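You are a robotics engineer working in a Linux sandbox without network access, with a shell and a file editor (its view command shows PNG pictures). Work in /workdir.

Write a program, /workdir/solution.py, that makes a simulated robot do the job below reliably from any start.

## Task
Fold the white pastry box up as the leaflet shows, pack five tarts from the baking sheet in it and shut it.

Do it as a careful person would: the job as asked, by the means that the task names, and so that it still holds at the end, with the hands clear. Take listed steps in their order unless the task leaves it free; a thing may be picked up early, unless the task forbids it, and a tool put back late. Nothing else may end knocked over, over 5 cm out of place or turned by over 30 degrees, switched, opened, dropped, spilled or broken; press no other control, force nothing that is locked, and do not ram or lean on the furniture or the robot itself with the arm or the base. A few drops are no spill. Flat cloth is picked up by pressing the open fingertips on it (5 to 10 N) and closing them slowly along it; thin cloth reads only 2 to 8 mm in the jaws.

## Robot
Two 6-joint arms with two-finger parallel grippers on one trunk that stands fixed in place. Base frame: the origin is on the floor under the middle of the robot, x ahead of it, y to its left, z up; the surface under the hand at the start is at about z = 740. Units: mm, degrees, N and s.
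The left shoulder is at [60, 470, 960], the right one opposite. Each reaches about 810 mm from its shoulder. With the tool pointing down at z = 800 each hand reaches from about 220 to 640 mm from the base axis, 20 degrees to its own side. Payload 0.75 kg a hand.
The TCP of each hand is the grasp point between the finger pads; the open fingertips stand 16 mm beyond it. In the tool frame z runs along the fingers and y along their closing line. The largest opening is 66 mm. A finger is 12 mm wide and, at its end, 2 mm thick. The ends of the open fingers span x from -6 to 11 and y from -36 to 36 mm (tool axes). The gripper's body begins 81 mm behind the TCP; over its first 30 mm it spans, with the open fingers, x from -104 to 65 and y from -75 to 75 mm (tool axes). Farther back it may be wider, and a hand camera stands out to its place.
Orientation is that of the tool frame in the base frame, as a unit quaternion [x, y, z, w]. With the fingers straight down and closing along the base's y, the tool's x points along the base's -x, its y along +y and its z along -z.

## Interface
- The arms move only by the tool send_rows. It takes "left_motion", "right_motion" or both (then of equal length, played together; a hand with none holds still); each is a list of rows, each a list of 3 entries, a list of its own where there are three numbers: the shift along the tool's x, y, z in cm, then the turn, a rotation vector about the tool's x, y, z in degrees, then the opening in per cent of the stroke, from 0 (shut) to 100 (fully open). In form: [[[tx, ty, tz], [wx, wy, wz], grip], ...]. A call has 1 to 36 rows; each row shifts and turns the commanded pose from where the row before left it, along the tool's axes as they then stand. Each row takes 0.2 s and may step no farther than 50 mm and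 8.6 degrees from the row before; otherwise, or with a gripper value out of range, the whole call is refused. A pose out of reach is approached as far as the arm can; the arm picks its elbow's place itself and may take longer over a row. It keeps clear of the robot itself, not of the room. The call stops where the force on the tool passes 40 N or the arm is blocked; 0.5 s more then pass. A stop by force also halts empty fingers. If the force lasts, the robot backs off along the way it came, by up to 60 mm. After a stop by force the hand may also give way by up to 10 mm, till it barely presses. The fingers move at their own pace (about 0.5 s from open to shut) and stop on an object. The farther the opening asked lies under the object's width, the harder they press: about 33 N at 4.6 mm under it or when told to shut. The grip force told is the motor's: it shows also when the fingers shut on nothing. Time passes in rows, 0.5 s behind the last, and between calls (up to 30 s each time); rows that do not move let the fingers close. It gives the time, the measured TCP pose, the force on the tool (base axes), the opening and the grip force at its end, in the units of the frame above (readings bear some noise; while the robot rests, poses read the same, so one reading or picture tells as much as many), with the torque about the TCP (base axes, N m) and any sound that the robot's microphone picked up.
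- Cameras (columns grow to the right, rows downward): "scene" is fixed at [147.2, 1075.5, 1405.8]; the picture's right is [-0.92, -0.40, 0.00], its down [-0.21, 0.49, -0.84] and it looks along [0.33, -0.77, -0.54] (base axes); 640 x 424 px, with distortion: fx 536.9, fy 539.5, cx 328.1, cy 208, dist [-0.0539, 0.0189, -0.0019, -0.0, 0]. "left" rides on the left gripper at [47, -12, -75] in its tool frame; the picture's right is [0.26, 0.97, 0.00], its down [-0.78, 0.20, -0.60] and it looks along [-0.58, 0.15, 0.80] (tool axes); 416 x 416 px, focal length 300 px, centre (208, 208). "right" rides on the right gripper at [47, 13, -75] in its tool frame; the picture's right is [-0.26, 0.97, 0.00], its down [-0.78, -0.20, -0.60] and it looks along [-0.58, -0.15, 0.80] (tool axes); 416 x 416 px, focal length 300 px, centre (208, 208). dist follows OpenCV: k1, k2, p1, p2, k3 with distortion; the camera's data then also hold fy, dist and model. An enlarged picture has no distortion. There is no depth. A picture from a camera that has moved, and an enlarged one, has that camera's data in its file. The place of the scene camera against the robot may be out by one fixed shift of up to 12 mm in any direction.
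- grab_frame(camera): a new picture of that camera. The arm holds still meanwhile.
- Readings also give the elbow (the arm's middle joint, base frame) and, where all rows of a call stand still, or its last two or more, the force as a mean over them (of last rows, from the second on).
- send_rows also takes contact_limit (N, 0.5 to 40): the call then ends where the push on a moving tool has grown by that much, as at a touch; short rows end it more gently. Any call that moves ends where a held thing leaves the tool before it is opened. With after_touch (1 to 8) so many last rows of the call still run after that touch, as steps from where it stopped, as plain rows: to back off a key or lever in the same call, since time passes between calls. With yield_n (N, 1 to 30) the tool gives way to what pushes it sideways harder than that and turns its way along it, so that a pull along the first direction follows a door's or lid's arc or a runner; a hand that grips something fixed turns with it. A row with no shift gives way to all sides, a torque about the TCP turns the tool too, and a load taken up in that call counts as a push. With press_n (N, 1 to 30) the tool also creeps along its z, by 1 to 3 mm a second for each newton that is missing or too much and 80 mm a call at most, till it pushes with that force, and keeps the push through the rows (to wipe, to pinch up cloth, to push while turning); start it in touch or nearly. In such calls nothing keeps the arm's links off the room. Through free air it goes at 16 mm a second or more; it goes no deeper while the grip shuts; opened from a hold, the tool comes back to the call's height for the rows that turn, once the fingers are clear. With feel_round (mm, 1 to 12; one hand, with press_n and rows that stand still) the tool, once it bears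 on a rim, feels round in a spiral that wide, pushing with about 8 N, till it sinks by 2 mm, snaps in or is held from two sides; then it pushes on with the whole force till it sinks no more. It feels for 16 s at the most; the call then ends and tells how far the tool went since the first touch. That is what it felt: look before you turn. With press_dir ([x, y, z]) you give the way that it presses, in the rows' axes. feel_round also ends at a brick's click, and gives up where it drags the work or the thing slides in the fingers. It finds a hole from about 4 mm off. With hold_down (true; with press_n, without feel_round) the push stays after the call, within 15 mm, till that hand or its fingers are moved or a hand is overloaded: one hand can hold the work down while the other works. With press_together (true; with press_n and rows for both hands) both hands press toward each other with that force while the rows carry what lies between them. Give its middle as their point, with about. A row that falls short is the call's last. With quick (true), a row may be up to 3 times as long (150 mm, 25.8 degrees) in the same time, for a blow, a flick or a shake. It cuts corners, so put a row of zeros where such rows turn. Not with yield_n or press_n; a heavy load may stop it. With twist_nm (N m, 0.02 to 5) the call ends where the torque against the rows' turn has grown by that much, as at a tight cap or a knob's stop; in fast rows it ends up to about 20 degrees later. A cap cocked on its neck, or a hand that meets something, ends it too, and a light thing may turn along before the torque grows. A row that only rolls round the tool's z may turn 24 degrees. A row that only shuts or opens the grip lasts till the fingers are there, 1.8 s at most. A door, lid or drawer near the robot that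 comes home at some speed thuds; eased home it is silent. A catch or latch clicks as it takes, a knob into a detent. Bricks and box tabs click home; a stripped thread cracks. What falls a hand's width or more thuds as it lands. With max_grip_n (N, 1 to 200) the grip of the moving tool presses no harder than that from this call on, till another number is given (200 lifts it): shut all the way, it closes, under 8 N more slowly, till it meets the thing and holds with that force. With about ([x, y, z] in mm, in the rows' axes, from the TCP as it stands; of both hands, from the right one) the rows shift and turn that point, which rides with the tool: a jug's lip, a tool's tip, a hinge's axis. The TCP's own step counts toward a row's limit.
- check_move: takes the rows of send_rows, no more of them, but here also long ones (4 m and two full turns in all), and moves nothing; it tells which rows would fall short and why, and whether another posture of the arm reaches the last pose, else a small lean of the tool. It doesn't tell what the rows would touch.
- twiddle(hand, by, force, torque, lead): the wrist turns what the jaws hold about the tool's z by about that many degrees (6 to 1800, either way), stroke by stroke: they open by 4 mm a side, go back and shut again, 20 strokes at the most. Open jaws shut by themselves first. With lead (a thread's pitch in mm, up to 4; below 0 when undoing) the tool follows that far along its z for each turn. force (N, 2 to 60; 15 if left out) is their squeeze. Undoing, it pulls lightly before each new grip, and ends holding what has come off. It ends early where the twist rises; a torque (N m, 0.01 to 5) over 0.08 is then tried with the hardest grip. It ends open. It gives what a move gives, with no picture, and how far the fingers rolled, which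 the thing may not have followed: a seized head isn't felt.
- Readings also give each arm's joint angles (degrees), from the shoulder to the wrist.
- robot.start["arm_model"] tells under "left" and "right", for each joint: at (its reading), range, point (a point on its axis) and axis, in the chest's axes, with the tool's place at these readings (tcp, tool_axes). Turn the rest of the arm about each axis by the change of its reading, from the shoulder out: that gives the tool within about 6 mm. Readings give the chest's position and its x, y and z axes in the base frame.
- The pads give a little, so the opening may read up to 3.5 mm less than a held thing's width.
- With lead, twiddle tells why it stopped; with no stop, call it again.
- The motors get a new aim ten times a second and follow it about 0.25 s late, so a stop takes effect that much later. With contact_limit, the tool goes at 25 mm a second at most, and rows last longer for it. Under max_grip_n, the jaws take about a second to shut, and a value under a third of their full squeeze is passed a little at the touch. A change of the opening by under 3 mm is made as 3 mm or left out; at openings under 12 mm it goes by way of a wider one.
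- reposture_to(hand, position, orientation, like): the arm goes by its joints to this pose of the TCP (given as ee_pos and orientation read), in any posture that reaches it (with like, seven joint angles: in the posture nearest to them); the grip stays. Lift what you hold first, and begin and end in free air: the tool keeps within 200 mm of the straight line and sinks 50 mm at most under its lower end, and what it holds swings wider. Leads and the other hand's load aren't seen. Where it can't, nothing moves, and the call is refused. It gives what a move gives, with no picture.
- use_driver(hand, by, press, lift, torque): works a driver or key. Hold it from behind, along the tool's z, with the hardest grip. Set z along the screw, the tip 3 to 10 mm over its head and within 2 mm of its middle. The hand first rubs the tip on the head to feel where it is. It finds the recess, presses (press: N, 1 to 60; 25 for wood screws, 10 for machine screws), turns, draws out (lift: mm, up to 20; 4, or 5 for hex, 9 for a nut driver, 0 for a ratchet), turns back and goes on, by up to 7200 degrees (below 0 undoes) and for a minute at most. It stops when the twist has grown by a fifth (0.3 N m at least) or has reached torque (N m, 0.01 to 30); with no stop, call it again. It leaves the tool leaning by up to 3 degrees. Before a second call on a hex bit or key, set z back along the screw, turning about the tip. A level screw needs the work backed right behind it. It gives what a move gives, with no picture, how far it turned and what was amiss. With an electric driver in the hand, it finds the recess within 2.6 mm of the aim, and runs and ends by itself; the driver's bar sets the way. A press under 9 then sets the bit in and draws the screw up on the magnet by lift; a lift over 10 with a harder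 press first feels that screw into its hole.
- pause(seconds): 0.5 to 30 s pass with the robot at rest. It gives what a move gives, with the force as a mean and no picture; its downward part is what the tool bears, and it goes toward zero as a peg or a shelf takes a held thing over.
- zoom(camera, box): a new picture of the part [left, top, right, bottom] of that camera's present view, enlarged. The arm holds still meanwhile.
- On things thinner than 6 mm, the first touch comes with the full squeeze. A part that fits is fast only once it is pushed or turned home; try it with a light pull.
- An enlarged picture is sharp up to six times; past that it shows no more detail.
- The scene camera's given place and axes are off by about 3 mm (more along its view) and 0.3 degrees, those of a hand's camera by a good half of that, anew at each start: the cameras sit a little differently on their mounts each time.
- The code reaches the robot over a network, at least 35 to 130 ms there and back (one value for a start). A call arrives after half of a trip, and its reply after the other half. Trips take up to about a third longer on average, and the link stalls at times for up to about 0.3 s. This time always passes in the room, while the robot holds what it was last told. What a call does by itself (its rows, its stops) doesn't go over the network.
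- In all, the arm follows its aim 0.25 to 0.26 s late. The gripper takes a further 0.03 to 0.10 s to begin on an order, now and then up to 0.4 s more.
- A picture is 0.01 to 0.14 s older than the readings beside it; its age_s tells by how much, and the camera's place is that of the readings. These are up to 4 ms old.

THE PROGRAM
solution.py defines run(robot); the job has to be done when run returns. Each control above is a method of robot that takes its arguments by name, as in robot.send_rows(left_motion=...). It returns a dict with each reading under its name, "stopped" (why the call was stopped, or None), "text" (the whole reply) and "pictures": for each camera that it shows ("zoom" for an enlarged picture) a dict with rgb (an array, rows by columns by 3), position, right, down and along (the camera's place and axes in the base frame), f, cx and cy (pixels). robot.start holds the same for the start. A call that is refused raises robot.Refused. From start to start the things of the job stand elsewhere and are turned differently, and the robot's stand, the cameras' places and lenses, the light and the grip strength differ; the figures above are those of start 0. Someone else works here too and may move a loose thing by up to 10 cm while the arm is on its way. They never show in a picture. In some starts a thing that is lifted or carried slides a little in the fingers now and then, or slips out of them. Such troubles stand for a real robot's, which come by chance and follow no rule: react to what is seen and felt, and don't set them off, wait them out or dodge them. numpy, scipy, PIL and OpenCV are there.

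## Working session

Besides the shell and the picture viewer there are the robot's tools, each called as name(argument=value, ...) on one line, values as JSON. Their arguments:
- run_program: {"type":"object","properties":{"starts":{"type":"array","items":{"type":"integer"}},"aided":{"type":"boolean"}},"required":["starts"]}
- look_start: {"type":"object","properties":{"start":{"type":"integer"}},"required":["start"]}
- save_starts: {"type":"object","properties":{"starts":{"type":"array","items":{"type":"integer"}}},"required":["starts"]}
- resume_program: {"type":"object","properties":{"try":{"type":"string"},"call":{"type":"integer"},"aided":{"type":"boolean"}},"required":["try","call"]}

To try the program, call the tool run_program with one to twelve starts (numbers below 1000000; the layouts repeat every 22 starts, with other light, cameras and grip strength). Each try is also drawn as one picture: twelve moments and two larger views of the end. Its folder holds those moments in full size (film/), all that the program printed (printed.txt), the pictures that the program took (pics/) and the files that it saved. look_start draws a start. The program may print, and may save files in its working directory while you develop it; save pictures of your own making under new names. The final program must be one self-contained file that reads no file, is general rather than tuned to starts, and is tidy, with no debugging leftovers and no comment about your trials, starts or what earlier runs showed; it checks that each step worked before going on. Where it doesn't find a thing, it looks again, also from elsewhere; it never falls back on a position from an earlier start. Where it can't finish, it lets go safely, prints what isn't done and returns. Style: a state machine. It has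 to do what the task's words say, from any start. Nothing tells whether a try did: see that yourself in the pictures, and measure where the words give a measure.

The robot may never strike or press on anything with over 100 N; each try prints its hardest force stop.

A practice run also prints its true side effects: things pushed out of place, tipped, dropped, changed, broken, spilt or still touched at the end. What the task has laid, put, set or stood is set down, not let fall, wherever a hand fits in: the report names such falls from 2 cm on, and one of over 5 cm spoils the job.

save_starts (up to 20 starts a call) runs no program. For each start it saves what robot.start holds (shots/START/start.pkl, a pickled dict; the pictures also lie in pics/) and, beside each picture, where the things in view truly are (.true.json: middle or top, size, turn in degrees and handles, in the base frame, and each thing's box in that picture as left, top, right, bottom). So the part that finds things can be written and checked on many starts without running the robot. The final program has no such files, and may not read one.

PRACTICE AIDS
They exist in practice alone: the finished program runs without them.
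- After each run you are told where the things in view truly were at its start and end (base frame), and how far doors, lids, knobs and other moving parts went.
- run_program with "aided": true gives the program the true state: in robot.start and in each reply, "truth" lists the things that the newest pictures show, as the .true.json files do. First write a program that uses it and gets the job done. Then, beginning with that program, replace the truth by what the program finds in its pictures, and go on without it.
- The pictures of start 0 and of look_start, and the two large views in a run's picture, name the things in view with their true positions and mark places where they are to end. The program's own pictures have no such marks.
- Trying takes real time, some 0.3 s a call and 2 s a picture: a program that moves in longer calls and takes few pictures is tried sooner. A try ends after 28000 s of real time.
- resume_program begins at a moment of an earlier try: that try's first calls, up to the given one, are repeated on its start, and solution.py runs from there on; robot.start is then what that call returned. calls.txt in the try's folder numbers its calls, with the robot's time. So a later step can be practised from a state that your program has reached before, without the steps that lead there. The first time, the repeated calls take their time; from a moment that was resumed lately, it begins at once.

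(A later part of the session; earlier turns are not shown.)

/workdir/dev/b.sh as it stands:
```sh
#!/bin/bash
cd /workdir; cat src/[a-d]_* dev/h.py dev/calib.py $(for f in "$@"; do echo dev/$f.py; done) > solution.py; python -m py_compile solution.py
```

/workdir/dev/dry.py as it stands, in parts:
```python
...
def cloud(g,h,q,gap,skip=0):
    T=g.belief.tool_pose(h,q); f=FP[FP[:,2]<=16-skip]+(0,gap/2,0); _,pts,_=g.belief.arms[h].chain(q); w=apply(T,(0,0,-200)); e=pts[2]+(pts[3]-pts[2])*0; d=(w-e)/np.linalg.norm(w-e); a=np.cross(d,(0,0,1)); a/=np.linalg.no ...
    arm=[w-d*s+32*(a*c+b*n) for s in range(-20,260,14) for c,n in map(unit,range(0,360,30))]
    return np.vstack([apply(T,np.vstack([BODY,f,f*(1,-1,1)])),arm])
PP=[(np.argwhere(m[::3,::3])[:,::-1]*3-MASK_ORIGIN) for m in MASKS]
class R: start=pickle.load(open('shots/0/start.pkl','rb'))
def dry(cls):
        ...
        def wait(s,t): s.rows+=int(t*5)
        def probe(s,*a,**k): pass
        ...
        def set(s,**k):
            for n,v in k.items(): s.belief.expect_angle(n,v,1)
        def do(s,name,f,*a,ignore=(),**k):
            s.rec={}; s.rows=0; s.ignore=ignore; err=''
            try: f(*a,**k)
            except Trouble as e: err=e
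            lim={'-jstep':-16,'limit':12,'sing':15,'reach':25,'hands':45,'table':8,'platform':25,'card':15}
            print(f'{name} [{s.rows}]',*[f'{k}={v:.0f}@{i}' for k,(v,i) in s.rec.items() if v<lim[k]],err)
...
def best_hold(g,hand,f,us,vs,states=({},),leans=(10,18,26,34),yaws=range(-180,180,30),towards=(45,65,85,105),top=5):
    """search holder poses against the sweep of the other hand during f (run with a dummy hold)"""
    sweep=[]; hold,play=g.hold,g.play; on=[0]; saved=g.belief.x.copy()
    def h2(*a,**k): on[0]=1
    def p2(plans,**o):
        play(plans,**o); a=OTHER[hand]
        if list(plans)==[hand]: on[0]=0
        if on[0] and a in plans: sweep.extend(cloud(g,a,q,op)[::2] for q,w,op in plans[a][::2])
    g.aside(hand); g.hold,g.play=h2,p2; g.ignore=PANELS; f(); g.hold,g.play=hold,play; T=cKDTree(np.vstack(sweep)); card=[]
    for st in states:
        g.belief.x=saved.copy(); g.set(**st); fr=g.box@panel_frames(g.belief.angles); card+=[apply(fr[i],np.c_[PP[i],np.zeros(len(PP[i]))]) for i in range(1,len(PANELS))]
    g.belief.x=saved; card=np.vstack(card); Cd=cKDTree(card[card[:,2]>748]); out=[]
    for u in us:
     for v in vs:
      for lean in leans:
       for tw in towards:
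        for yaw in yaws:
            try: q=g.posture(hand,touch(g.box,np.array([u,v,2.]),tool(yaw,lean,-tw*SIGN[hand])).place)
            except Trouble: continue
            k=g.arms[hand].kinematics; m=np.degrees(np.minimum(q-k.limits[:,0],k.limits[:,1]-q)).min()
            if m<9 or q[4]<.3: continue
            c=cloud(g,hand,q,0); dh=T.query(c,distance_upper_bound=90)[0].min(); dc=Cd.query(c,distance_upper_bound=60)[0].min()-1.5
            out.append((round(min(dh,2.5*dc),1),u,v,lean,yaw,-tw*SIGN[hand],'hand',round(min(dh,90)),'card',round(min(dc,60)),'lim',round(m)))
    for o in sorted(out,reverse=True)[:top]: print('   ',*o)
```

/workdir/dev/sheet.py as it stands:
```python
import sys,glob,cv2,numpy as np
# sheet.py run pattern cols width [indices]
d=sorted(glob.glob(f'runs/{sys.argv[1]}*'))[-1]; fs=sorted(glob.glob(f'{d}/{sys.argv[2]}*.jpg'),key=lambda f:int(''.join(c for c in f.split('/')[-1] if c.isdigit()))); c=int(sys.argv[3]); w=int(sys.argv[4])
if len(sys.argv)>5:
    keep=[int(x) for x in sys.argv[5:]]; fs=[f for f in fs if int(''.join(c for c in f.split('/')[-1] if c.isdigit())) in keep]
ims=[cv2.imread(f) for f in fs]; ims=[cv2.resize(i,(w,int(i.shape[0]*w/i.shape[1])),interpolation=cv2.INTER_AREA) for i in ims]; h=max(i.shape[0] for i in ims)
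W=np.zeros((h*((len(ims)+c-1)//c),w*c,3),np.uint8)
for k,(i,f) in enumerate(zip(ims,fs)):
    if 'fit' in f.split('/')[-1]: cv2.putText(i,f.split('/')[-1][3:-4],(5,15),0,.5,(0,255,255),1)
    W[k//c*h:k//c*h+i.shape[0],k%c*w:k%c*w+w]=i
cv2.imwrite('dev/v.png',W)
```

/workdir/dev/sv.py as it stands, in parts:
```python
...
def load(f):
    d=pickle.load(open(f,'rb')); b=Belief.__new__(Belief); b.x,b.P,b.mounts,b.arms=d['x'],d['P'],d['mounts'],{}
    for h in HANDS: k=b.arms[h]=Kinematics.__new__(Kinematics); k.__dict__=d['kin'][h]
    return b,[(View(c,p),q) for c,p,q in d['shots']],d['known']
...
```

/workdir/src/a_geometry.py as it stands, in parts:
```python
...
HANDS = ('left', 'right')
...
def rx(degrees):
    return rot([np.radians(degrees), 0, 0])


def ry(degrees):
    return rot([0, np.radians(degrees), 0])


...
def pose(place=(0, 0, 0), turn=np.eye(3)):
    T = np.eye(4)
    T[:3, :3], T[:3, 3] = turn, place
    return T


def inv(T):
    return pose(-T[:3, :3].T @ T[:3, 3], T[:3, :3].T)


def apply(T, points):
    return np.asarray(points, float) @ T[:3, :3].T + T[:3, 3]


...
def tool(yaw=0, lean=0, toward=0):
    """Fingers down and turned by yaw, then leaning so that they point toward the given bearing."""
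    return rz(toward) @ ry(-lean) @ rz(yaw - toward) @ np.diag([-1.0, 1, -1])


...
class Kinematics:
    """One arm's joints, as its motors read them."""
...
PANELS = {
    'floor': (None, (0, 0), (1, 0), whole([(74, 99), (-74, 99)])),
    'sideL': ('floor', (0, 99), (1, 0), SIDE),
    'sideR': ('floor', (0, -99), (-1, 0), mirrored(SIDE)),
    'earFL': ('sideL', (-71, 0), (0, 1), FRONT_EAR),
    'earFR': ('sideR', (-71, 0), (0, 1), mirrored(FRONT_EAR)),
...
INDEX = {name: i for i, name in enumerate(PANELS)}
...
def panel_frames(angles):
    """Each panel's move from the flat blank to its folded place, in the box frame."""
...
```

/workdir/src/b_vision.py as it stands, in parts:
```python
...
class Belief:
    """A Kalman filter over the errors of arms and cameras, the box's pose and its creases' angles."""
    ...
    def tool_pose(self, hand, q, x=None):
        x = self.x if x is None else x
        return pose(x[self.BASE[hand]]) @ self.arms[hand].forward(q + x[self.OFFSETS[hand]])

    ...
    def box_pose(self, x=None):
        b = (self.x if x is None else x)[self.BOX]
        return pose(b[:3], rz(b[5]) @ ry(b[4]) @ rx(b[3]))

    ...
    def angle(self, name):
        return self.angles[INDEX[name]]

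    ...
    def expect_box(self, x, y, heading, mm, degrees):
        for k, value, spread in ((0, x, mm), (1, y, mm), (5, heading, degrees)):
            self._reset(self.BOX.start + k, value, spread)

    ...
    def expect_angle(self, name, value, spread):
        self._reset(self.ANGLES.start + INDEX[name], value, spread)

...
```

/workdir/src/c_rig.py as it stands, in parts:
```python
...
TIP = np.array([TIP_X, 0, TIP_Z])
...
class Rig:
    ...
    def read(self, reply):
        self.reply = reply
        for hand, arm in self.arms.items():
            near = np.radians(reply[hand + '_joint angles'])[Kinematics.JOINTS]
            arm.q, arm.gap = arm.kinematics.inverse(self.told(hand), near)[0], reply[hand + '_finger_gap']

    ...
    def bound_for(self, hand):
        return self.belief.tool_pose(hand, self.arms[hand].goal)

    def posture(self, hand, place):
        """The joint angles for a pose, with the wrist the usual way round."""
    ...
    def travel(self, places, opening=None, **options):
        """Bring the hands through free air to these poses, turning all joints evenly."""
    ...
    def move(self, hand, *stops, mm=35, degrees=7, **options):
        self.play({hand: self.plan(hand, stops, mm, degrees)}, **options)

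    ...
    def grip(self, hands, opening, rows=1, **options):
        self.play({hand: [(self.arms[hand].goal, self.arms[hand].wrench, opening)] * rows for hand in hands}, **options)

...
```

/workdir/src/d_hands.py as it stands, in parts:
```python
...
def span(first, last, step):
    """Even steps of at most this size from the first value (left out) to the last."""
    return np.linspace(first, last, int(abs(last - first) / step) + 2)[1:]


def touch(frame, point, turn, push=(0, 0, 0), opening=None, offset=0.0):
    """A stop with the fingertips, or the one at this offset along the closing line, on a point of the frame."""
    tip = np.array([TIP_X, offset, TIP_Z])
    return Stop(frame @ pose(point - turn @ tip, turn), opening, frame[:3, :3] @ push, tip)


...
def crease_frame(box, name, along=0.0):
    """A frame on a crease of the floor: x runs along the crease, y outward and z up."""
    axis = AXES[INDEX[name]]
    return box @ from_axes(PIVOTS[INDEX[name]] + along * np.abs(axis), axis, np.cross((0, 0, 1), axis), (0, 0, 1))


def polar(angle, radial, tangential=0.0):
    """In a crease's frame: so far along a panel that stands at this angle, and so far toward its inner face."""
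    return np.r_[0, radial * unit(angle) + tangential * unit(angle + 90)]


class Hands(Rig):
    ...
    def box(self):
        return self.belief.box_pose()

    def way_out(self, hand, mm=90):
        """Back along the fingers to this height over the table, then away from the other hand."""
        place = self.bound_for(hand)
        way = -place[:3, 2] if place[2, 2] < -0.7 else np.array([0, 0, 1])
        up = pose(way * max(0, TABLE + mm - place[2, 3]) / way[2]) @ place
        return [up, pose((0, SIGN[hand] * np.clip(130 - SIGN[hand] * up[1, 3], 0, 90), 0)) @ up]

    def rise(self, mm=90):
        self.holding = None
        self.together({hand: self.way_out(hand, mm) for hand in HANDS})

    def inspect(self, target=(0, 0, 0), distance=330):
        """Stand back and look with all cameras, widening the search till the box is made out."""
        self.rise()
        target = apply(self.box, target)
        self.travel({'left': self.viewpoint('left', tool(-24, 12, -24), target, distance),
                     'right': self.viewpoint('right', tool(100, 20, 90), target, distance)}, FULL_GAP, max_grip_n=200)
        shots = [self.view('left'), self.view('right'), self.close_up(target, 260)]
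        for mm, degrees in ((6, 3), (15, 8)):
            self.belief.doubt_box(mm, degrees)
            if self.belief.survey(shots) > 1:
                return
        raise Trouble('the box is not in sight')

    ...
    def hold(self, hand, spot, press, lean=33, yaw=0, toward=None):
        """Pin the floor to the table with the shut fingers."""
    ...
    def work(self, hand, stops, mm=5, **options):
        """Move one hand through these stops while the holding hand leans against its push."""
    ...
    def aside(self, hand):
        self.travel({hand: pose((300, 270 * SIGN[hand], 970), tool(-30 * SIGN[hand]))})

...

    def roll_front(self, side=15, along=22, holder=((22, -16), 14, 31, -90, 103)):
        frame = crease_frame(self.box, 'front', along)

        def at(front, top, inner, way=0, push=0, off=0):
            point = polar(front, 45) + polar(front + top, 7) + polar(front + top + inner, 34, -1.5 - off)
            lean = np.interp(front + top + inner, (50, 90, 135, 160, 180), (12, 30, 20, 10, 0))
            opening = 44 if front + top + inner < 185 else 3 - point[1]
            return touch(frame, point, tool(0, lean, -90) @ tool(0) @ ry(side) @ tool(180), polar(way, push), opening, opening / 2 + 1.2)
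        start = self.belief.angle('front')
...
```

View /workdir/dev/v.png

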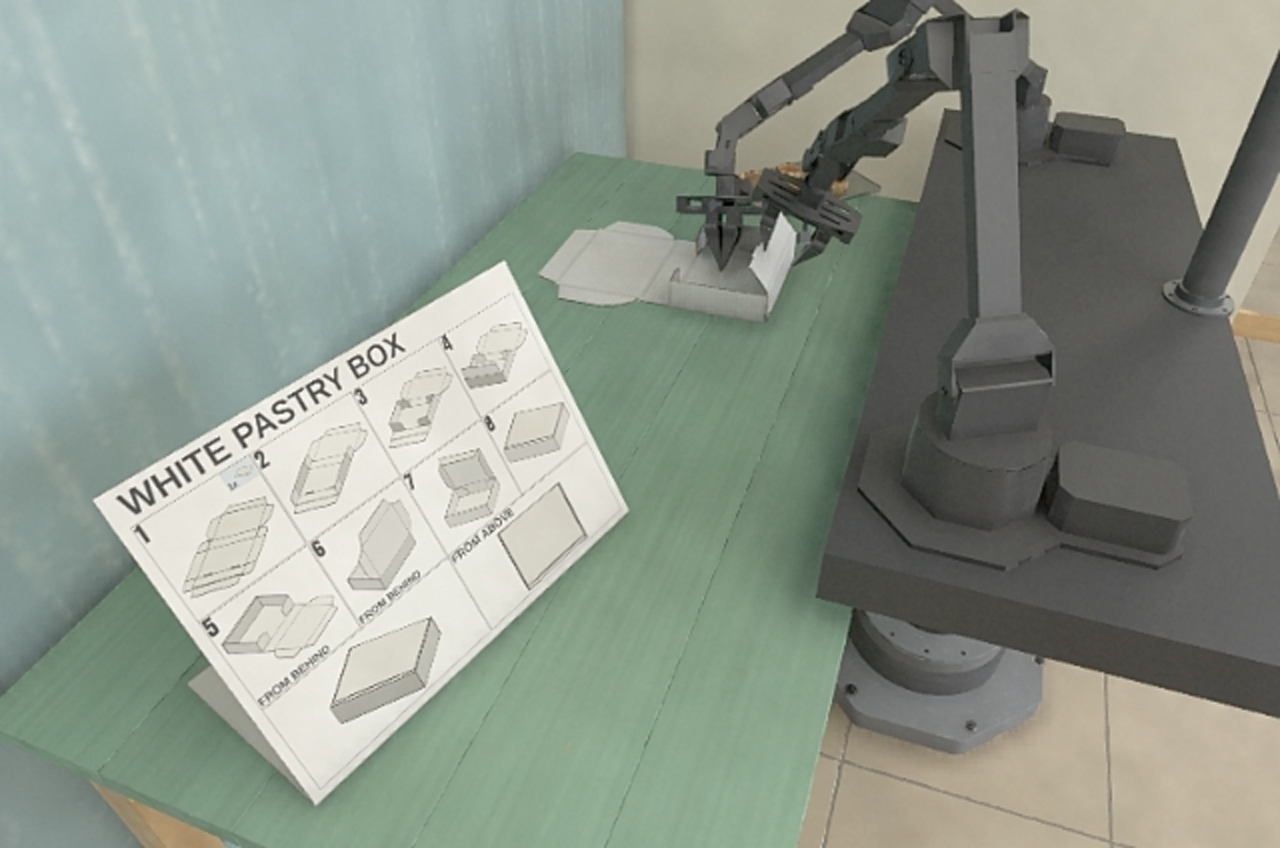

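```bash
cd /workdir; python - <<'E'
import cv2,glob,numpy as np
ims=[]
for n in (288,294,300,303):
    a=cv2.imread(f'runs/049_start15/pics/{n}_zoom.png'); h,w=a.shape[:2]
    a=a[int(h*.62):h,int(w*.42):int(w*.70)]; a=(255*(a/255)**.6).astype(np.uint8); ims.append(cv2.resize(a,(360,int(360*a.shape[0]/a.shape[1])),interpolation=cv2.INTER_CUBIC))
print(h,w)
cv2.imwrite('dev/v.png',np.hstack(ims))
E
python - <<'E'
import pickle,glob
for f in sorted(glob.glob('/workdir/runs/049*/survey*.pkl'))[:1]:
    d=pickle.load(open(f,'rb'))
    for n,t in d['known'].items():
        if 'box' in n: print(n[17:],{k:v for k,v in t.items() if k in('centre','size','now')})
E
```

```text
422 640
 {'centre': [484.0, 6.0, 742.0], 'size': [198.0, 148.0, 3.0]}
inside {'size': [171.0, 111.0]}
front wall {'centre': [396.0, 12.0, 759.0], 'now': 51.6}
wall top {'centre': [381.0, 13.0, 780.0], 'now': 12.0}
inner wall {'centre': [370.0, 14.0, 803.0], 'now': 1.4}
left front ear {'centre': [418.0, 82.0, 765.0], 'now': 89.9}
right front ear {'centre': [408.0, -59.0, 764.0], 'now': 88.0}
left side {'centre': [491.0, 106.0, 764.0], 'now': 87.4}
right side {'centre': [478.0, -92.0, 764.0], 'now': 90.1}
back wall {'centre': [581.0, 0.0, 742.0], 'now': 0.1}
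left back ear {'centre': [561.0, 76.0, 765.0], 'now': 87.7}
lid {'centre': [615.0, 12.0, 742.0], 'now': -0.0}
right back ear {'centre': [551.0, -72.0, 764.0], 'now': 87.5}
left lid wing {'centre': [613.0, 131.0, 742.0], 'now': 0.3}
right lid wing {'centre': [668.0, -117.0, 742.0], 'now': 0.2}
lid flap {'centre': [646.0, 50.0, 742.0], 'now': 0.4}
```

View /workdir/dev/v.png

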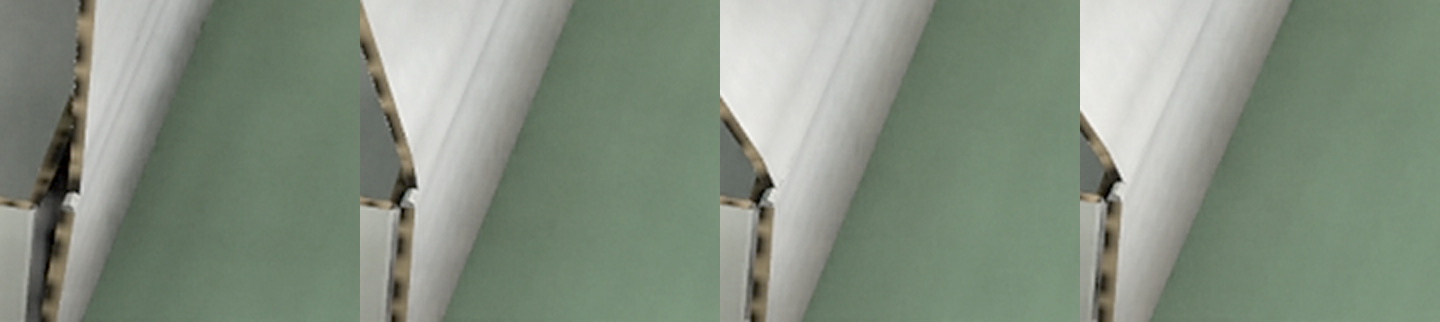

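```bash
cd /workdir; cat > dev/where.py <<'E'
import pickle,sys,glob,numpy as np
exec(''.join(open(f).read() for f in sorted(glob.glob('src/[a-b]_*')))); np.set_printoptions(precision=1,suppress=True,linewidth=200)
sys.path.insert(0,'dev'); from tele import load
def belief(f):
    d=pickle.load(open(glob.glob(f)[0],'rb')); b=Belief.__new__(Belief); b.x,b.P,b.mounts,b.arms=d['x'],d['P'],d['mounts'],{}
    for h in HANDS: k=b.arms[h]=Kinematics.__new__(Kinematics); k.__dict__=d['kin'][h]
    return b
if __name__=='__main__':
  b=belief(f'runs/{sys.argv[2]}'); gap=float(sys.argv[6])
  for d in load(sys.argv[1]):
    if int(sys.argv[3])<=d['n']<=int(sys.argv[4]) and d['h'][0] in sys.argv[5]:
        T=inv(b.box_pose())@b.tool_pose(d['h'],d['q']); print(d['n'],d['h'][0],'tips',*apply(T,[(2,gap/2,16),(2,-gap/2,16)]),'F',d['F'])
E
python dev/where.py 049 '047*/mark_poked.pkl' 250 262 l 46;python dev/where.py 048 '047*/mark_poked.pkl' 250 264 l 46; python - <<'E'
import cv2,numpy as np
a=cv2.imread('runs/049_start15/pics/300_zoom.png'); a=(255*(a/255)**.6).astype(np.uint8); cv2.imwrite('dev/v.png',cv2.resize(a,None,fx=1.6,fy=1.6,interpolation=cv2.INTER_CUBIC))
E
```

```text
250 l tips [-66.2  25.5  84.5] [-107.    25.1   63.4] F [-5.9  7.7  2.6  0.1 -0.1  0. ]
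253 l tips [-60.6  25.6  82. ] [-102.2   25.5   62.3] F [-6.3  6.3  4.1 -0.2 -0.1 -0.1]
256 l tips [-51.6  26.6  75.9] [-94.1  26.7  58.4] F [-6.8  5.5  6.  -0.2 -0.2 -0.1]
259 l tips [-50.9  26.   75.8] [-94.3  25.8  60.4] F [-13.3  11.3  19.9   0.1  -0.6   0.2]
262 l tips [-49.3  24.4  75.4] [-93.9  23.6  64. ] F [ 0.2 -1.9  3.4  0.3 -0.1  0.1]
252 l tips [-60.9  25.7  80.1] [-102.4   25.8   60.3] F [-7.8  9.6  3.2 -0.2 -0.1 -0.2]
255 l tips [-52.6  25.7  75.7] [-95.1  26.   58.1] F [-8.6  7.4  5.7 -0.2 -0.2 -0.1]
258 l tips [-51.1  25.4  74.5] [-94.4  25.1  59.1] F [-13.7  12.5  16.5  -0.1  -0.5   0.1]
261 l tips [-49.6  24.5  74.3] [-94.   23.5  62.5] F [-18.2  20.2  22.3  -0.1  -0.6   0.3]
264 l tips [-50.3  20.9  73. ] [-95.4  19.7  64. ] F [ 3.4 -8.2  1.9  0.2  0.1  0.1]
```

View /workdir/dev/v.png

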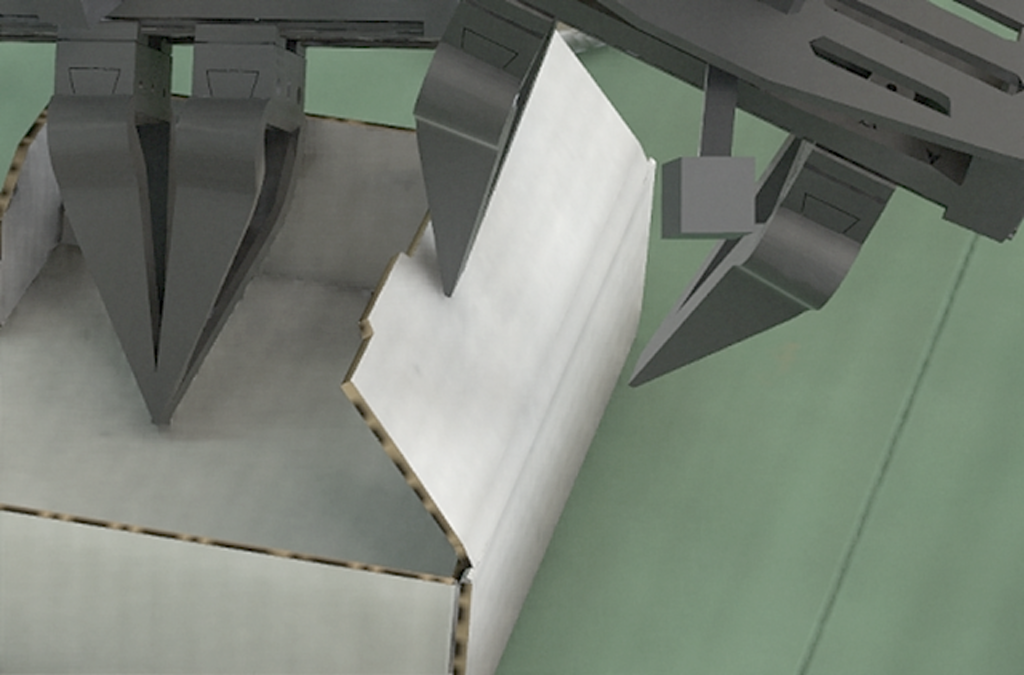

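```bash
cd /workdir; cat > dev/d3.py <<'E'
exec(open('dev/dry.py').read())
g=dry(Hands); g.belief.expect_box(426,12,0,1,1); g.inspect()
g.set(sideL=90,sideR=90,earFL=90,earFR=90,earBL=90,earBR=90,front=90)
for spot,lean,yaw,tw in (((20,-14),31,-90,105),((22,-16),31,-90,103)):
    q=g.posture('right',touch(g.box,np.array([*spot,1.5]),tool(yaw,lean,tw)).place); T=cKDTree(cloud(g,'right',q,0)); o=[]
    for t,i in ((0,0),(13,10),(20,12),(27,13),(35,13),(50,10),(70,10)):
        g.set(top=t,inner=i); fr=g.box@panel_frames(g.belief.angles); k=INDEX['inner']; o.append((t,round(T.query(apply(fr[k],np.c_[PP[k],np.zeros(len(PP[k]))]))[0].min()-1.5)))
    print(o)
E
python dev/d3.py; cat > dev/d2.py <<'E'
exec(open('dev/dry.py').read())
g=dry(Hands); g.belief.expect_box(426,12,0,1,1); g.do('look',g.inspect)
g.set(sideL=90,sideR=90,earFL=90,earFR=90,earBL=90,earBR=90,front=49)
best_hold(g,'right',g.roll_front,(20,35,48),(-35,-18,0),leans=(20,27,34),towards=(65,85,105,120),top=12,states=[dict(front=90,top=t,inner=12) for t in (0,20,40,60,80)])
E
time python dev/d2.py
```

```text
[(0, 30), (13, 12), (20, 5), (27, 1), (35, 2), (50, 8), (70, 20)]
[(0, 30), (13, 12), (20, 6), (27, 0), (35, 2), (50, 7), (70, 21)]
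look [14] 
    33.1 20 -35 20 -180 105 hand 36 card 13 lim 14
    31.5 20 -18 20 -180 105 hand 32 card 13 lim 11
    31.1 20 -35 20 -180 120 hand 31 card 14 lim 10
    29.1 48 0 27 -120 85 hand 31 card 12 lim 11
    25.0 35 0 20 -30 85 hand 25 card 10 lim 10
    24.7 48 0 27 30 85 hand 32 card 10 lim 11
    24.1 20 -18 27 -180 105 hand 40 card 10 lim 13
    23.9 48 -18 20 -120 85 hand 35 card 10 lim 11
    23.8 48 -18 20 60 85 hand 35 card 10 lim 10
    23.8 20 -35 20 -90 120 hand 53 card 10 lim 10
    22.3 20 -18 20 -30 105 hand 32 card 9 lim 11
    22.1 20 0 27 -30 105 hand 31 card 9 lim 9
real	0m25.365s
user	0m25.511s
sys	0m0.056s
```

```bash
cd /workdir; python - <<'E'
s=open('dev/dry.py').read()
s=s.replace("top=5):","top=5,fixed=()):").replace("for i in range(1,len(PANELS))]\n","for i in range(1,len(PANELS)) if list(PANELS)[i] not in fixed]\n")
s=s.replace("Cd=cKDTree(card[card[:,2]>748]); out=[]","Cd=cKDTree(card[card[:,2]>748]); out=[]; Fx=cKDTree(np.vstack([apply(fr[INDEX[n]],np.c_[PP[INDEX[n]],np.zeros(len(PP[INDEX[n]]))]) for n in fixed]+[np.zeros((1,3))]))")
s=s.replace("out.append((round(min(dh,2.5*dc),1),","df=Fx.query(c,distance_upper_bound=60)[0].min()-1.5; out.append((round(min(dh,1.3*dc,4*df),1),'fixed',round(min(df,60)),").replace("if m<9 or","if m<6 or")
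open('dev/dry.py','w').write(s)
E
cat > dev/d2.py <<'E'
exec(open('dev/dry.py').read())
g=dry(Hands); g.belief.expect_box(426,12,0,1,1); g.do('look',g.inspect)
g.set(sideL=90,sideR=90,earFL=90,earFR=90,earBL=90,earBR=90,front=49)
best_hold(g,'right',lambda:g.roll_front(12,26),(15,25,35,45),(-35,-22,-10,5),leans=(16,22,28),yaws=range(-180,-20,20),towards=(65,85,105,125),top=12,states=[dict(front=90,top=t,inner=12) for t in (0,20,35,50)],fixed=('sideL','sideR','earBL','earBR'))
E
time python dev/d2.py
```

```text
look [14] 
    32.7 fixed 8 15 -35 28 -180 125 hand 39 card 25 lim 8
    32.5 fixed 11 15 -22 28 -180 125 hand 34 card 25 lim 6
    27.3 fixed 14 35 5 28 -120 105 hand 34 card 21 lim 6
    26.7 fixed 10 35 -10 28 -120 105 hand 42 card 21 lim 9
    26.3 fixed 11 25 -35 16 -160 125 hand 37 card 20 lim 7
    26.2 fixed 15 15 -35 22 -180 125 hand 26 card 21 lim 9
    26.0 fixed 6 25 -35 22 -180 125 hand 34 card 30 lim 7
    25.9 fixed 16 35 -10 22 -120 105 hand 34 card 20 lim 8
    25.1 fixed 13 25 -35 16 -180 125 hand 25 card 27 lim 7
    25.1 fixed 8 25 -35 16 -120 125 hand 35 card 19 lim 7
    25.0 fixed 7 25 -35 16 -80 125 hand 50 card 19 lim 6
    25.0 fixed 6 25 -35 22 -160 125 hand 47 card 25 lim 7
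real	0m28.368s
user	0m28.460s
sys	0m0.063s
```

```bash
cd /workdir; sed -i 's/side=15, along=22, holder=((22, -16), 14, 31, -90, 103)/side=10, along=26, holder=((35, -10), 14, 26, -120, 105)/' src/d_hands.py
cat > dev/d1.py <<'E'
exec(open('dev/dry.py').read())
g=dry(Hands); g.belief.expect_box(428,12,0,1,1); g.inspect()
g.set(sideL=90,sideR=90,earFL=90,earFR=90,earBL=90,earBR=90,front=49)
g.do('roll',g.roll_front,ignore=('floor','front','top','inner'))
E
python dev/d1.py; dev/b.sh e25
```

```text
roll [127] limit=8@42rj1 hands=30@83b[ -9 -6 118]l[-36 67 -16]r[ 18 -75 -81] platform=14@58l card=1@116learFL 
```

resume_program(try="047_start15", call=238, aided=true)

```text
start 15: the program ran to its end; ended at 415 s after 51 calls; force stops 0; side effects: tart sheet was pushed out of place; picture: runs/050_start15/film.png
truly, at the start (base frame, mm): white pastry box middle [338.0, 277.0, 741.0], turned -87.0 degrees; tart middle [497.0, -5.0, 753.0], turned 136.0 degrees; white pastry box inside top [339.0, 277.0, 743.0], turned -87.0 degrees; tart middle [357.0, -37.0, 753.0], turned -104.0 degrees; tart middle [387.0, -121.0, 753.0], turned -64.0 degrees; tart middle [412.0, 21.0, 753.0], turned 176.0 degrees; tart middle [442.0, -63.0, 753.0], turned -144.0 degrees; baking sheet middle [413.0, -35.0, 744.0], turned 136.0 degrees; white pastry box right side middle [345.0, 156.0, 741.0], turned to 0.0 degrees (shut 90.0, open 0.0); white pastry box back wall middle [434.0, 283.0, 741.0], turned to -0.0 degrees (shut 90.0, open 0.0); white pastry box front wall middle [241.0, 272.0, 741.0], turned to -0.0 degrees (shut 90.0, open 0.0); white pastry box right back ear middle [441.0, 162.0, 741.0], turned to 0.0 degrees (shut 90.0, open 0.0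); white pastry box right front ear middle [246.0, 150.0, 741.0], turned to -0.0 degrees (shut 90.0, open 0.0); white pastry box wall top middle [215.0, 270.0, 741.0], turned to -0.0 degrees (shut 90.0, open 0.0); white pastry box inner wall middle [190.0, 269.0, 741.0], turned to 0.0 degrees (shut 90.0, open 0.0); white pastry box left side middle [330.0, 399.0, 741.0], turned to 0.0 degrees (shut 90.0, open 0.0)
truly, at the end (base frame, mm): white pastry box middle [415.0, 93.0, 742.0], turned -89.0 degrees; tart middle [480.0, -332.0, 753.0], turned 137.0 degrees; white pastry box inside top [416.0, 93.0, 743.0], turned -89.0 degrees; tart middle [340.0, -365.0, 753.0], turned -103.0 degrees; tart middle [372.0, -449.0, 753.0], turned -63.0 degrees; tart middle [394.0, -307.0, 753.0], turned 177.0 degrees; tart middle [426.0, -391.0, 753.0], turned -143.0 degrees; white pastry box inner wall middle [329.0, 91.0, 801.0], turned to 21.1 degrees (shut 90.0, open 0.0); white pastry box wall top middle [314.0, 91.0, 780.0], turned to 55.2 degrees (shut 90.0, open 0.0); white pastry box right front ear middle [344.0, 21.0, 764.0], turned to 88.0 degrees (shut 90.0, open 0.0); white pastry box front wall middle [327.0, 91.0, 759.0], turned to 52.3 degrees (shut 90.0, open 0.0); white pastry box right side middle [416.0, -6.0, 764.0], turned to 90.1 degrees (shut 90.0, open 0.0); white pastry box left front ear middle [342.0, 162.0, 764.0], turned to 89.2 degrees (shut 90.0, open 0.0); white pastry box right back ear middle [488.0, 21.0, 764.0], turned to 87.4 degrees (shut 90.0, open 0.0); white pastry box left side middle [413.0, 192.0, 764.0], turned to 89.4 degrees (shut 90.0, open 0.0); baking sheet middle [397.0, -362.0, 744.0], turned 137.0 degrees
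truly, parts that move: white pastry box right side turns from 90 (shut) to 0 (open) degrees: 0 at the start, 0 to 90.1 on the way, 90.1 at the end; white pastry box back wall turns from 90 (shut) to 0 (open) degrees: -0 at the start, -0 to 1.8 on the way, 1.8 at the end; white pastry box front wall turns from 90 (shut) to 0 (open) degrees: -0 at the start, -0 to 90.6 on the way, 52.3 at the end; white pastry box right back ear turns from 90 (shut) to 0 (open) degrees: 0 at the start, 0 to 87.7 on the way, 87.4 at the end; white pastry box right front ear turns from 90 (shut) to 0 (open) degrees: -0 at the start, -0 to 90.1 on the way, 88 at the end; white pastry box wall top turns from 90 (shut) to 0 (open) degrees: -0 at the start, -0 to 98.4 on the way, 55.2 at the end; white pastry box inner wall turns from 90 (shut) to 0 (open) degrees: 0 at the start, 0 to 46.6 on the way, 21.1 at the end; white pastry box left side turns from 90 (shut) to 0 (open) degrees: 0 at the start, 0 to 90.1 on the way, 89.4 at the end
```

```bash
cd /workdir; cat runs/050*/log.txt | cut -c1-150 | head -24; python dev/sheet.py 050 snap 4 380 5 6 8 9 10 11 12 13 14 15 16 17
```

```text
from 047_start15 poked 2.0
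  1 up [426,12,2] sideL=87 sideR=90 earFL=90 earFR=89 earBL=88 earBR=88 front=86 top=4 l:lag[-4.9 -3.6 -0.7] F[-2. -0.  4.] g44 r:lag[1.5 0.9 0.5] F[-
  2 (6, 5, 200, 3.5) [426,12,2] front=91 top=8 inner=6 l:lag[-2.7 -4.2  1.1] F[-5.  9.  2.] g44 r:lag[1.5 0.9 0.5] F[-3. -4. 19.] g0
  3 (11, 9, 220, 6.5) [426,12,2] top=13 inner=10 l:lag[-2.9 -4.1  2.1] F[-6.  7.  4.] g44 r:lag[1.5 1.  0.6] F[16. 12. 18.] g0
  4 (19, 14, 232, 10.5) [425,12,2] top=25 inner=13 l:lag[-3.  -5.7  4.7] F[-7.  5.  6.] g44 r:lag[1.5 0.9 0.4] F[-2. -3. 18.] g0
  5 (28, 17, 243, 12.5) [425,11,2] top=42 l:lag[-3.2 -7.5  8.4] F[-6.  5.  6.] g44 r:lag[1.7 1.  0.5] F[12.  9. 18.] g0
  6 (45, 12, 256, 10.5) [425,11,2] top=56 l:lag[-1.5 -7.6  9.3] F[-5.  7.  6.] g44 r:lag[1.8 0.9 0.5] F[-6. -7. 20.] g0
  7 alone [424,11,1] l:lag[-0.9 -7.2  9.9] F[-4.  6.  5.] g44 r:lag[-1.7  1.1 -1.5] F[14.  7. -4.] g0
  8 (62, 9, 263, 8) [424,11,1] top=71 l:lag[ 1.6 -7.4  8.5] F[-6. 10.  5.] g44 r:lag[-1.1  1.1 -1.2] F[13.  7. -4.] g0
  9 (80, 9, 267, 7) [425,9,1] top=88 inner=10 l:lag[ 2.8 -5.9  6.9] F[-7. 10.  5.] g44 r:lag[-1.   1.1 -1.4] F[12.  8. -4.] g0
  10 (90, 15, 270, 10) [426,8,1] sideL=90 top=98 inner=23 l:lag[ 4.3 -4.7  8.1] F[-2.  2.  9.] g44 r:lag[-0.9  1.1 -1.7] F[11.  5. -4.] g0
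  11 (90, 28, 270, 15) [415,10,2] inner=40 l:lag[ 9.5 -9.9 17.8] F[-4.  4.  7.] g41 r:lag[-0.8  1.2 -2.1] F[10.  5. -4.] g0
   >> 282 ['stopped in row 3 (left hand): the held thing left the tool; the commanded pose is now the measured one']
TROUBLE a move was stopped: stopped in row 3 (left hand): the held thing left the tool; the commanded pose is now the measured one
  12 trouble [415,10,2] inner=46 l:lag[0. 0. 0.] F[ 2. -3.  2.] g35 r:lag[0. 0. 0.] F[-4. -1. -0.] g0
   survey 13: 0 of 3 fit
   survey 14: 0 of 3 fit
Traceback (most recent call last):
  File "solution.py", line 1083, in run
    try: f(robot)
         ~^^^^^^^
  File "solution.py", line 1127, in run
    step(g,'rolled',g.roll_front)
    ~~~~^^^^^^^^^^^^^^^^^^^^^^^^^
```

View /workdir/dev/v.png

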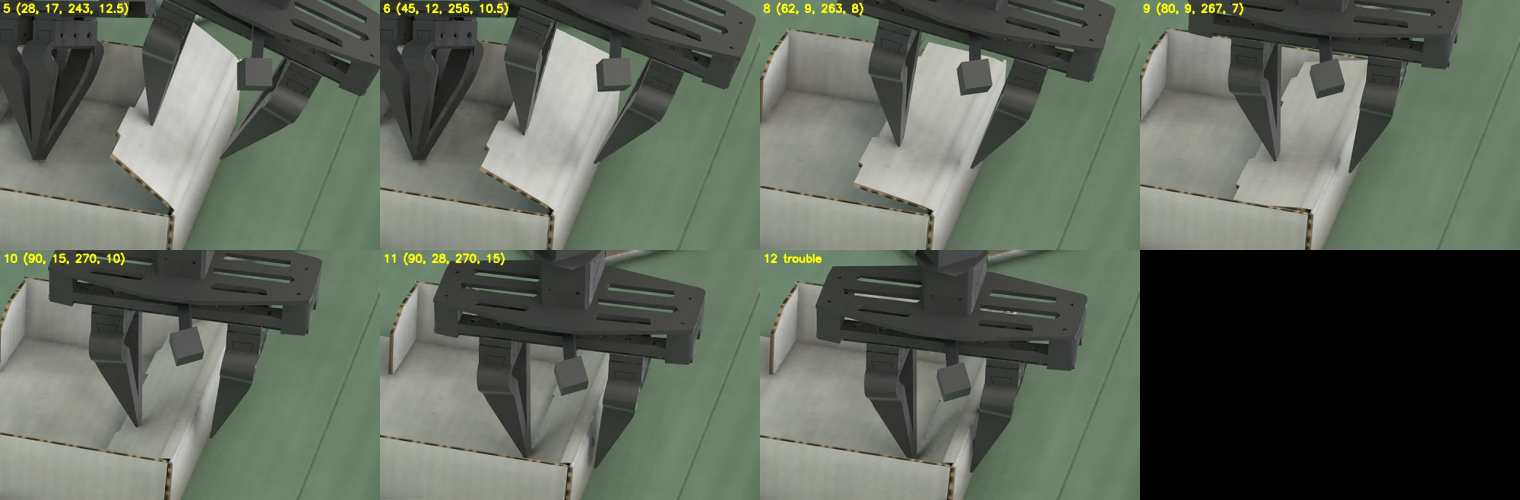

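```bash
cd /workdir; python - <<'E'
s=open('src/d_hands.py').read()
i=s.index("    def roll_front(")
s=s[:i]+'''    def roll_front(self):
        """Push the inner wall over with one fingertip, then squeeze it home against the other."""
        frame, slant = crease_frame(self.box, 'front', 26), ry(10) @ tool(180)

        def at(front, top, inner, way=0, push=0, off=0):
            point = polar(front, 45) + polar(front + top, 7) + polar(front + top + inner, 32, -1.5 - off)
            lean = np.interp(front + top + inner, (50, 90, 135, 160, 180), (12, 30, 20, 10, 0))
            opening = 46 if front + top + inner < 205 else min(46, 10 - point[1])
            return touch(frame, point, rx(-lean) @ slant, polar(way, push), opening, opening / 2 + 1.2)
        start = self.belief.angle('front')
        self.aside('left')
        self.hold('right', (35, -10), 14, 26, -120, 105)
        first = at(start, 0, 0, off=20)
        for name in ('front', 'top', 'inner'):
            self.belief.expect_angle(name, 70, 20)
        self.travel({'left': pose((0, 0, 60)) @ first.place}, 46)
        self.move('left', first)
        self.work('left', [at(a, 0, 0, a + 90, 3.5, off=3) for a in span(start, 88, 5)], 12)
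        self.work('left', [at(90, *step) for step in ((6, 5, 200, 3.5), (11, 9, 220, 6), (20, 13, 232, 8), (32, 13, 243, 8), (50, 13, 256, 6))], 3)
        self.probe('half')
        self.holding, push = None, 5
        self.move('right', *self.way_out('right'))
        for top, inner in ((70, 13), (90, 13), (98, 24), (98, 36), (98, 47), (98, 47)):
            push = np.clip(push + 0.6 * (apply(self.at('left'), TIP) - apply(self.bound_for('left'), TIP))[2], 0, 18)
            self.move('left', at(90, top, inner, 270, push), mm=3)
            self.probe(f'{top} {inner} {push:.1f}')
        self.grip(['left'], 0, 6)
        self.probe('squeezed')
        self.move('left', touch(frame, np.array([0, -3.5, 15]), slant, opening=0), mm=3)
        self.wait(2)
        self.probe('held')
        self.grip(['left'], 26)
        self.probe('open')
        self.move('left', touch(frame, np.array([0, -3.5, 80]), slant), mm=15)
'''
s=s.replace("def rise(self, mm=90)","def rise(self, mm=125)").replace("for mm, degrees in ((6, 3), (15, 8)):","for mm, degrees in ((6, 3), (15, 8), (45, 12)):")
open('src/d_hands.py','w').write(s)
E
python dev/d1.py; dev/b.sh e25
```

```text
roll [134] limit=8@42rj1 hands=26@84b[ -9 -6 118]l[-37 67 -22]r[ 18 -75 -81] platform=13@58l card=3@118learFL 
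```

resume_program(try="047_start15", call=238, aided=true)

```text
start 15: the program ran to its end; ended at 419 s after 46 calls; force stops 0; side effects: tart sheet was pushed out of place; picture: runs/051_start15/film.png
truly, at the start (base frame, mm): white pastry box middle [338.0, 277.0, 741.0], turned -87.0 degrees; tart middle [497.0, -5.0, 753.0], turned 136.0 degrees; white pastry box inside top [339.0, 277.0, 743.0], turned -87.0 degrees; tart middle [357.0, -37.0, 753.0], turned -104.0 degrees; tart middle [387.0, -121.0, 753.0], turned -64.0 degrees; tart middle [412.0, 21.0, 753.0], turned 176.0 degrees; tart middle [442.0, -63.0, 753.0], turned -144.0 degrees; baking sheet middle [413.0, -35.0, 744.0], turned 136.0 degrees; white pastry box right side middle [345.0, 156.0, 741.0], turned to 0.0 degrees (shut 90.0, open 0.0); white pastry box back wall middle [434.0, 283.0, 741.0], turned to -0.0 degrees (shut 90.0, open 0.0); white pastry box front wall middle [241.0, 272.0, 741.0], turned to -0.0 degrees (shut 90.0, open 0.0); white pastry box right back ear middle [441.0, 162.0, 741.0], turned to 0.0 degrees (shut 90.0, open 0.0); white pastry box right front ear middle [246.0, 150.0, 741.0], turned to -0.0 degrees (shut 90.0, open 0.0); white pastry box wall top middle [215.0, 270.0, 741.0], turned to -0.0 degrees (shut 90.0, open 0.0); white pastry box inner wall middle [190.0, 269.0, 741.0], turned to 0.0 degrees (shut 90.0, open 0.0); white pastry box left side middle [330.0, 399.0, 741.0], turned to 0.0 degrees (shut 90.0, open 0.0)
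truly, at the end (base frame, mm): white pastry box middle [414.0, 101.0, 741.0], turned -89.0 degrees; tart middle [480.0, -332.0, 753.0], turned 137.0 degrees; white pastry box inside top [415.0, 101.0, 743.0], turned -89.0 degrees; tart middle [340.0, -365.0, 753.0], turned -103.0 degrees; tart middle [372.0, -449.0, 753.0], turned -63.0 degrees; tart middle [394.0, -307.0, 753.0], turned 177.0 degrees; tart middle [426.0, -391.0, 753.0], turned -143.0 degrees; white pastry box inner wall middle [334.0, 100.0, 794.0], turned to 42.2 degrees (shut 90.0, open 0.0); white pastry box wall top middle [313.0, 100.0, 781.0], turned to 56.0 degrees (shut 90.0, open 0.0); white pastry box right front ear middle [343.0, 30.0, 764.0], turned to 88.0 degrees (shut 90.0, open 0.0); white pastry box front wall middle [326.0, 100.0, 759.0], turned to 52.3 degrees (shut 90.0, open 0.0); white pastry box right side middle [415.0, 2.0, 764.0], turned to 90.1 degrees (shut 90.0, open 0.0); white pastry box left front ear middle [341.0, 171.0, 764.0], turned to 89.0 degrees (shut 90.0, open 0.0); white pastry box right back ear middle [487.0, 29.0, 764.0], turned to 87.3 degrees (shut 90.0, open 0.0); white pastry box left side middle [412.0, 201.0, 764.0], turned to 89.3 degrees (shut 90.0, open 0.0); baking sheet middle [397.0, -362.0, 744.0], turned 137.0 degrees
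truly, parts that move: white pastry box right side turns from 90 (shut) to 0 (open) degrees: 0 at the start, 0 to 90.2 on the way, 90.1 at the end; white pastry box back wall turns from 90 (shut) to 0 (open) degrees: -0 at the start, -0 to 1.3 on the way, 1.3 at the end; white pastry box front wall turns from 90 (shut) to 0 (open) degrees: -0 at the start, -0 to 90.6 on the way, 52.3 at the end; white pastry box right back ear turns from 90 (shut) to 0 (open) degrees: 0 at the start, 0 to 87.7 on the way, 87.3 at the end; white pastry box right front ear turns from 90 (shut) to 0 (open) degrees: -0 at the start, -0 to 90.1 on the way, 88 at the end; white pastry box wall top turns from 90 (shut) to 0 (open) degrees: -0 at the start, -0 to 98.5 on the way, 56 at the end; white pastry box inner wall turns from 90 (shut) to 0 (open) degrees: 0 at the start, 0 to 81 on the way, 42.2 at the end; white pastry box left side turns from 90 (shut) to 0 (open) degrees: 0 at the start, 0 to 90.1 on the way, 89.3 at the end
```

```bash
cd /workdir; cat runs/051*/log.txt | sed 's/ r:lag.*//' | cut -c1-190 | head -24; python dev/sheet.py 051 snap 3 420 5 6 7 8 9 10
```

```text
from 047_start15 poked 2.0
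  1 half [425,11,2] sideL=88 sideR=90 earFL=90 earFR=90 earBL=88 earBR=88 front=91 top=52 inner=13 l:lag[-0.6 -2.9  2.6] F[-6.  8.  5.] g46
  2 70 13 3.2 [424,9,1] top=71 l:lag[ 0.6 -1.8  0.8] F[-6. 10.  5.] g46
  3 90 13 2.8 [424,9,1] top=91 l:lag[ 0.6 -1.6  0.3] F[-7.  9.  5.] g46
  4 98 24 2.6 [425,9,1] top=98 inner=18 l:lag[-1.2 -1.  -2.5] F[ 1. -1. 10.] g46
  5 98 36 4.1 [421,9,1] inner=31 l:lag[-0.6 -0.7 -1.1] F[ 2. -2.  9.] g40
  6 98 47 4.8 [416,9,2] inner=37 l:lag[-0.5 -1.8  1.5] F[ 2. -3.  7.] g37
  7 98 47 3.9 [415,9,2] l:lag[-0.1 -2.2  1.5] F[-2.  3.  2.] g37
  8 squeezed [422,9,3] top=96 inner=63 l:lag[ 2.2 -0.8  1.4] F[-0. -3.  3.] g19
  9 held [423,8,3,tilt1] top=84 inner=81 l:lag[-1.6  0.6 -6.1] F[ 4. -5. -2.] g16
  10 open [420,8,3] front=87 top=81 inner=67 l:lag[-1.   1.5 -6.4] F[ 6. -9. -2.] g26
   survey 11: 0 of 3 fit
   survey 12: 0 of 3 fit
MARK rolled call 284 t=419 box[417. 100.   1.][414,101,1] sideL=89 sideR=90 earFL=89 earFR=88 earBL=88 earBR=87 front=52(seen 70?) top=56(seen 70?) inner=42(seen 70?)
```

View /workdir/dev/v.png

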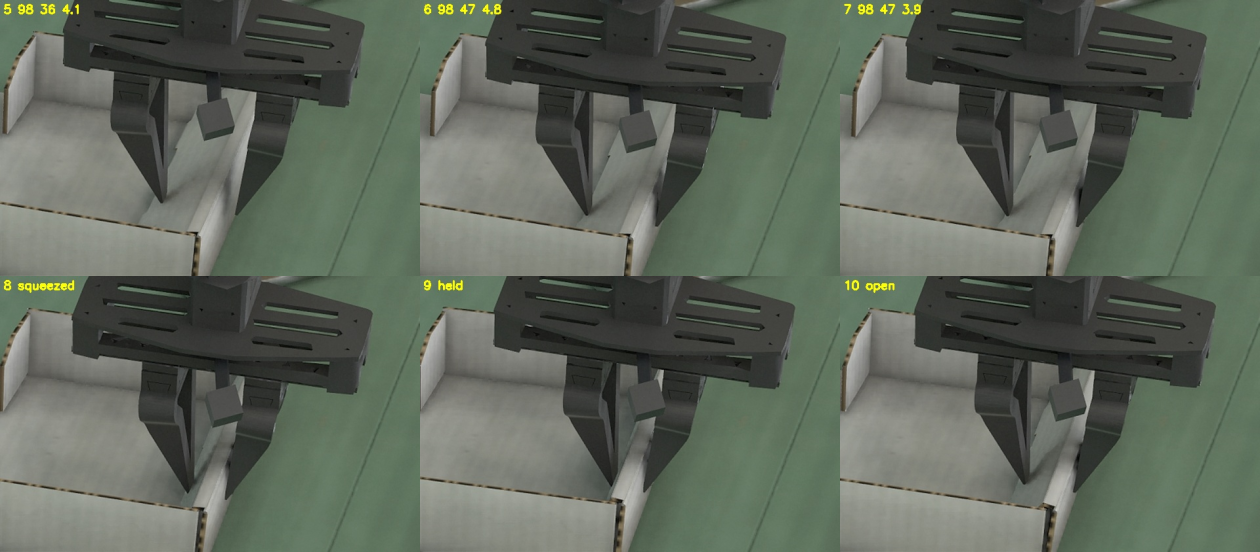

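```bash
cd /workdir; python - <<'E'
s=open('src/d_hands.py').read()
i=s.index("        for top, inner in ((70, 13)")
s=s[:i]+'''        for top, inner in ((70, 13), (90, 13), (98, 24), (98, 36), (98, 47)):
            push = np.clip(push + 0.6 * (apply(self.at('left'), TIP) - apply(self.bound_for('left'), TIP))[2], 0, 18)
            self.move('left', at(90, top, inner, 270, push), mm=3)
        self.probe('down')
        self.grip(['left'], 0, 4)
        self.probe('squeezed')
        self.grip(['left'], 26)
        self.move('left', *[touch(frame, np.array([0, -7, w]), tool(180), (0, 0, -4)) for w in (14, 3)], mm=3)
        self.probe('low')
        self.grip(['left'], 0, 10)
        self.probe('squeezed')
        self.wait(3)
        self.probe('held')
        self.grip(['left'], 0, 5, max_grip_n=14)
        self.probe('eased')
        self.grip(['left'], 26, max_grip_n=200)
        self.probe('open')
        self.move('left', touch(frame, np.array([0, -3.5, 110]), tool(180)), mm=15)
'''
open('src/d_hands.py','w').write(s)
E
python dev/d1.py; dev/b.sh e25
```

```text
roll [159] limit=8@42rj1 hands=26@84b[ -9 -6 118]l[-37 67 -22]r[ 18 -75 -81] platform=13@58l card=3@121learFL 
```

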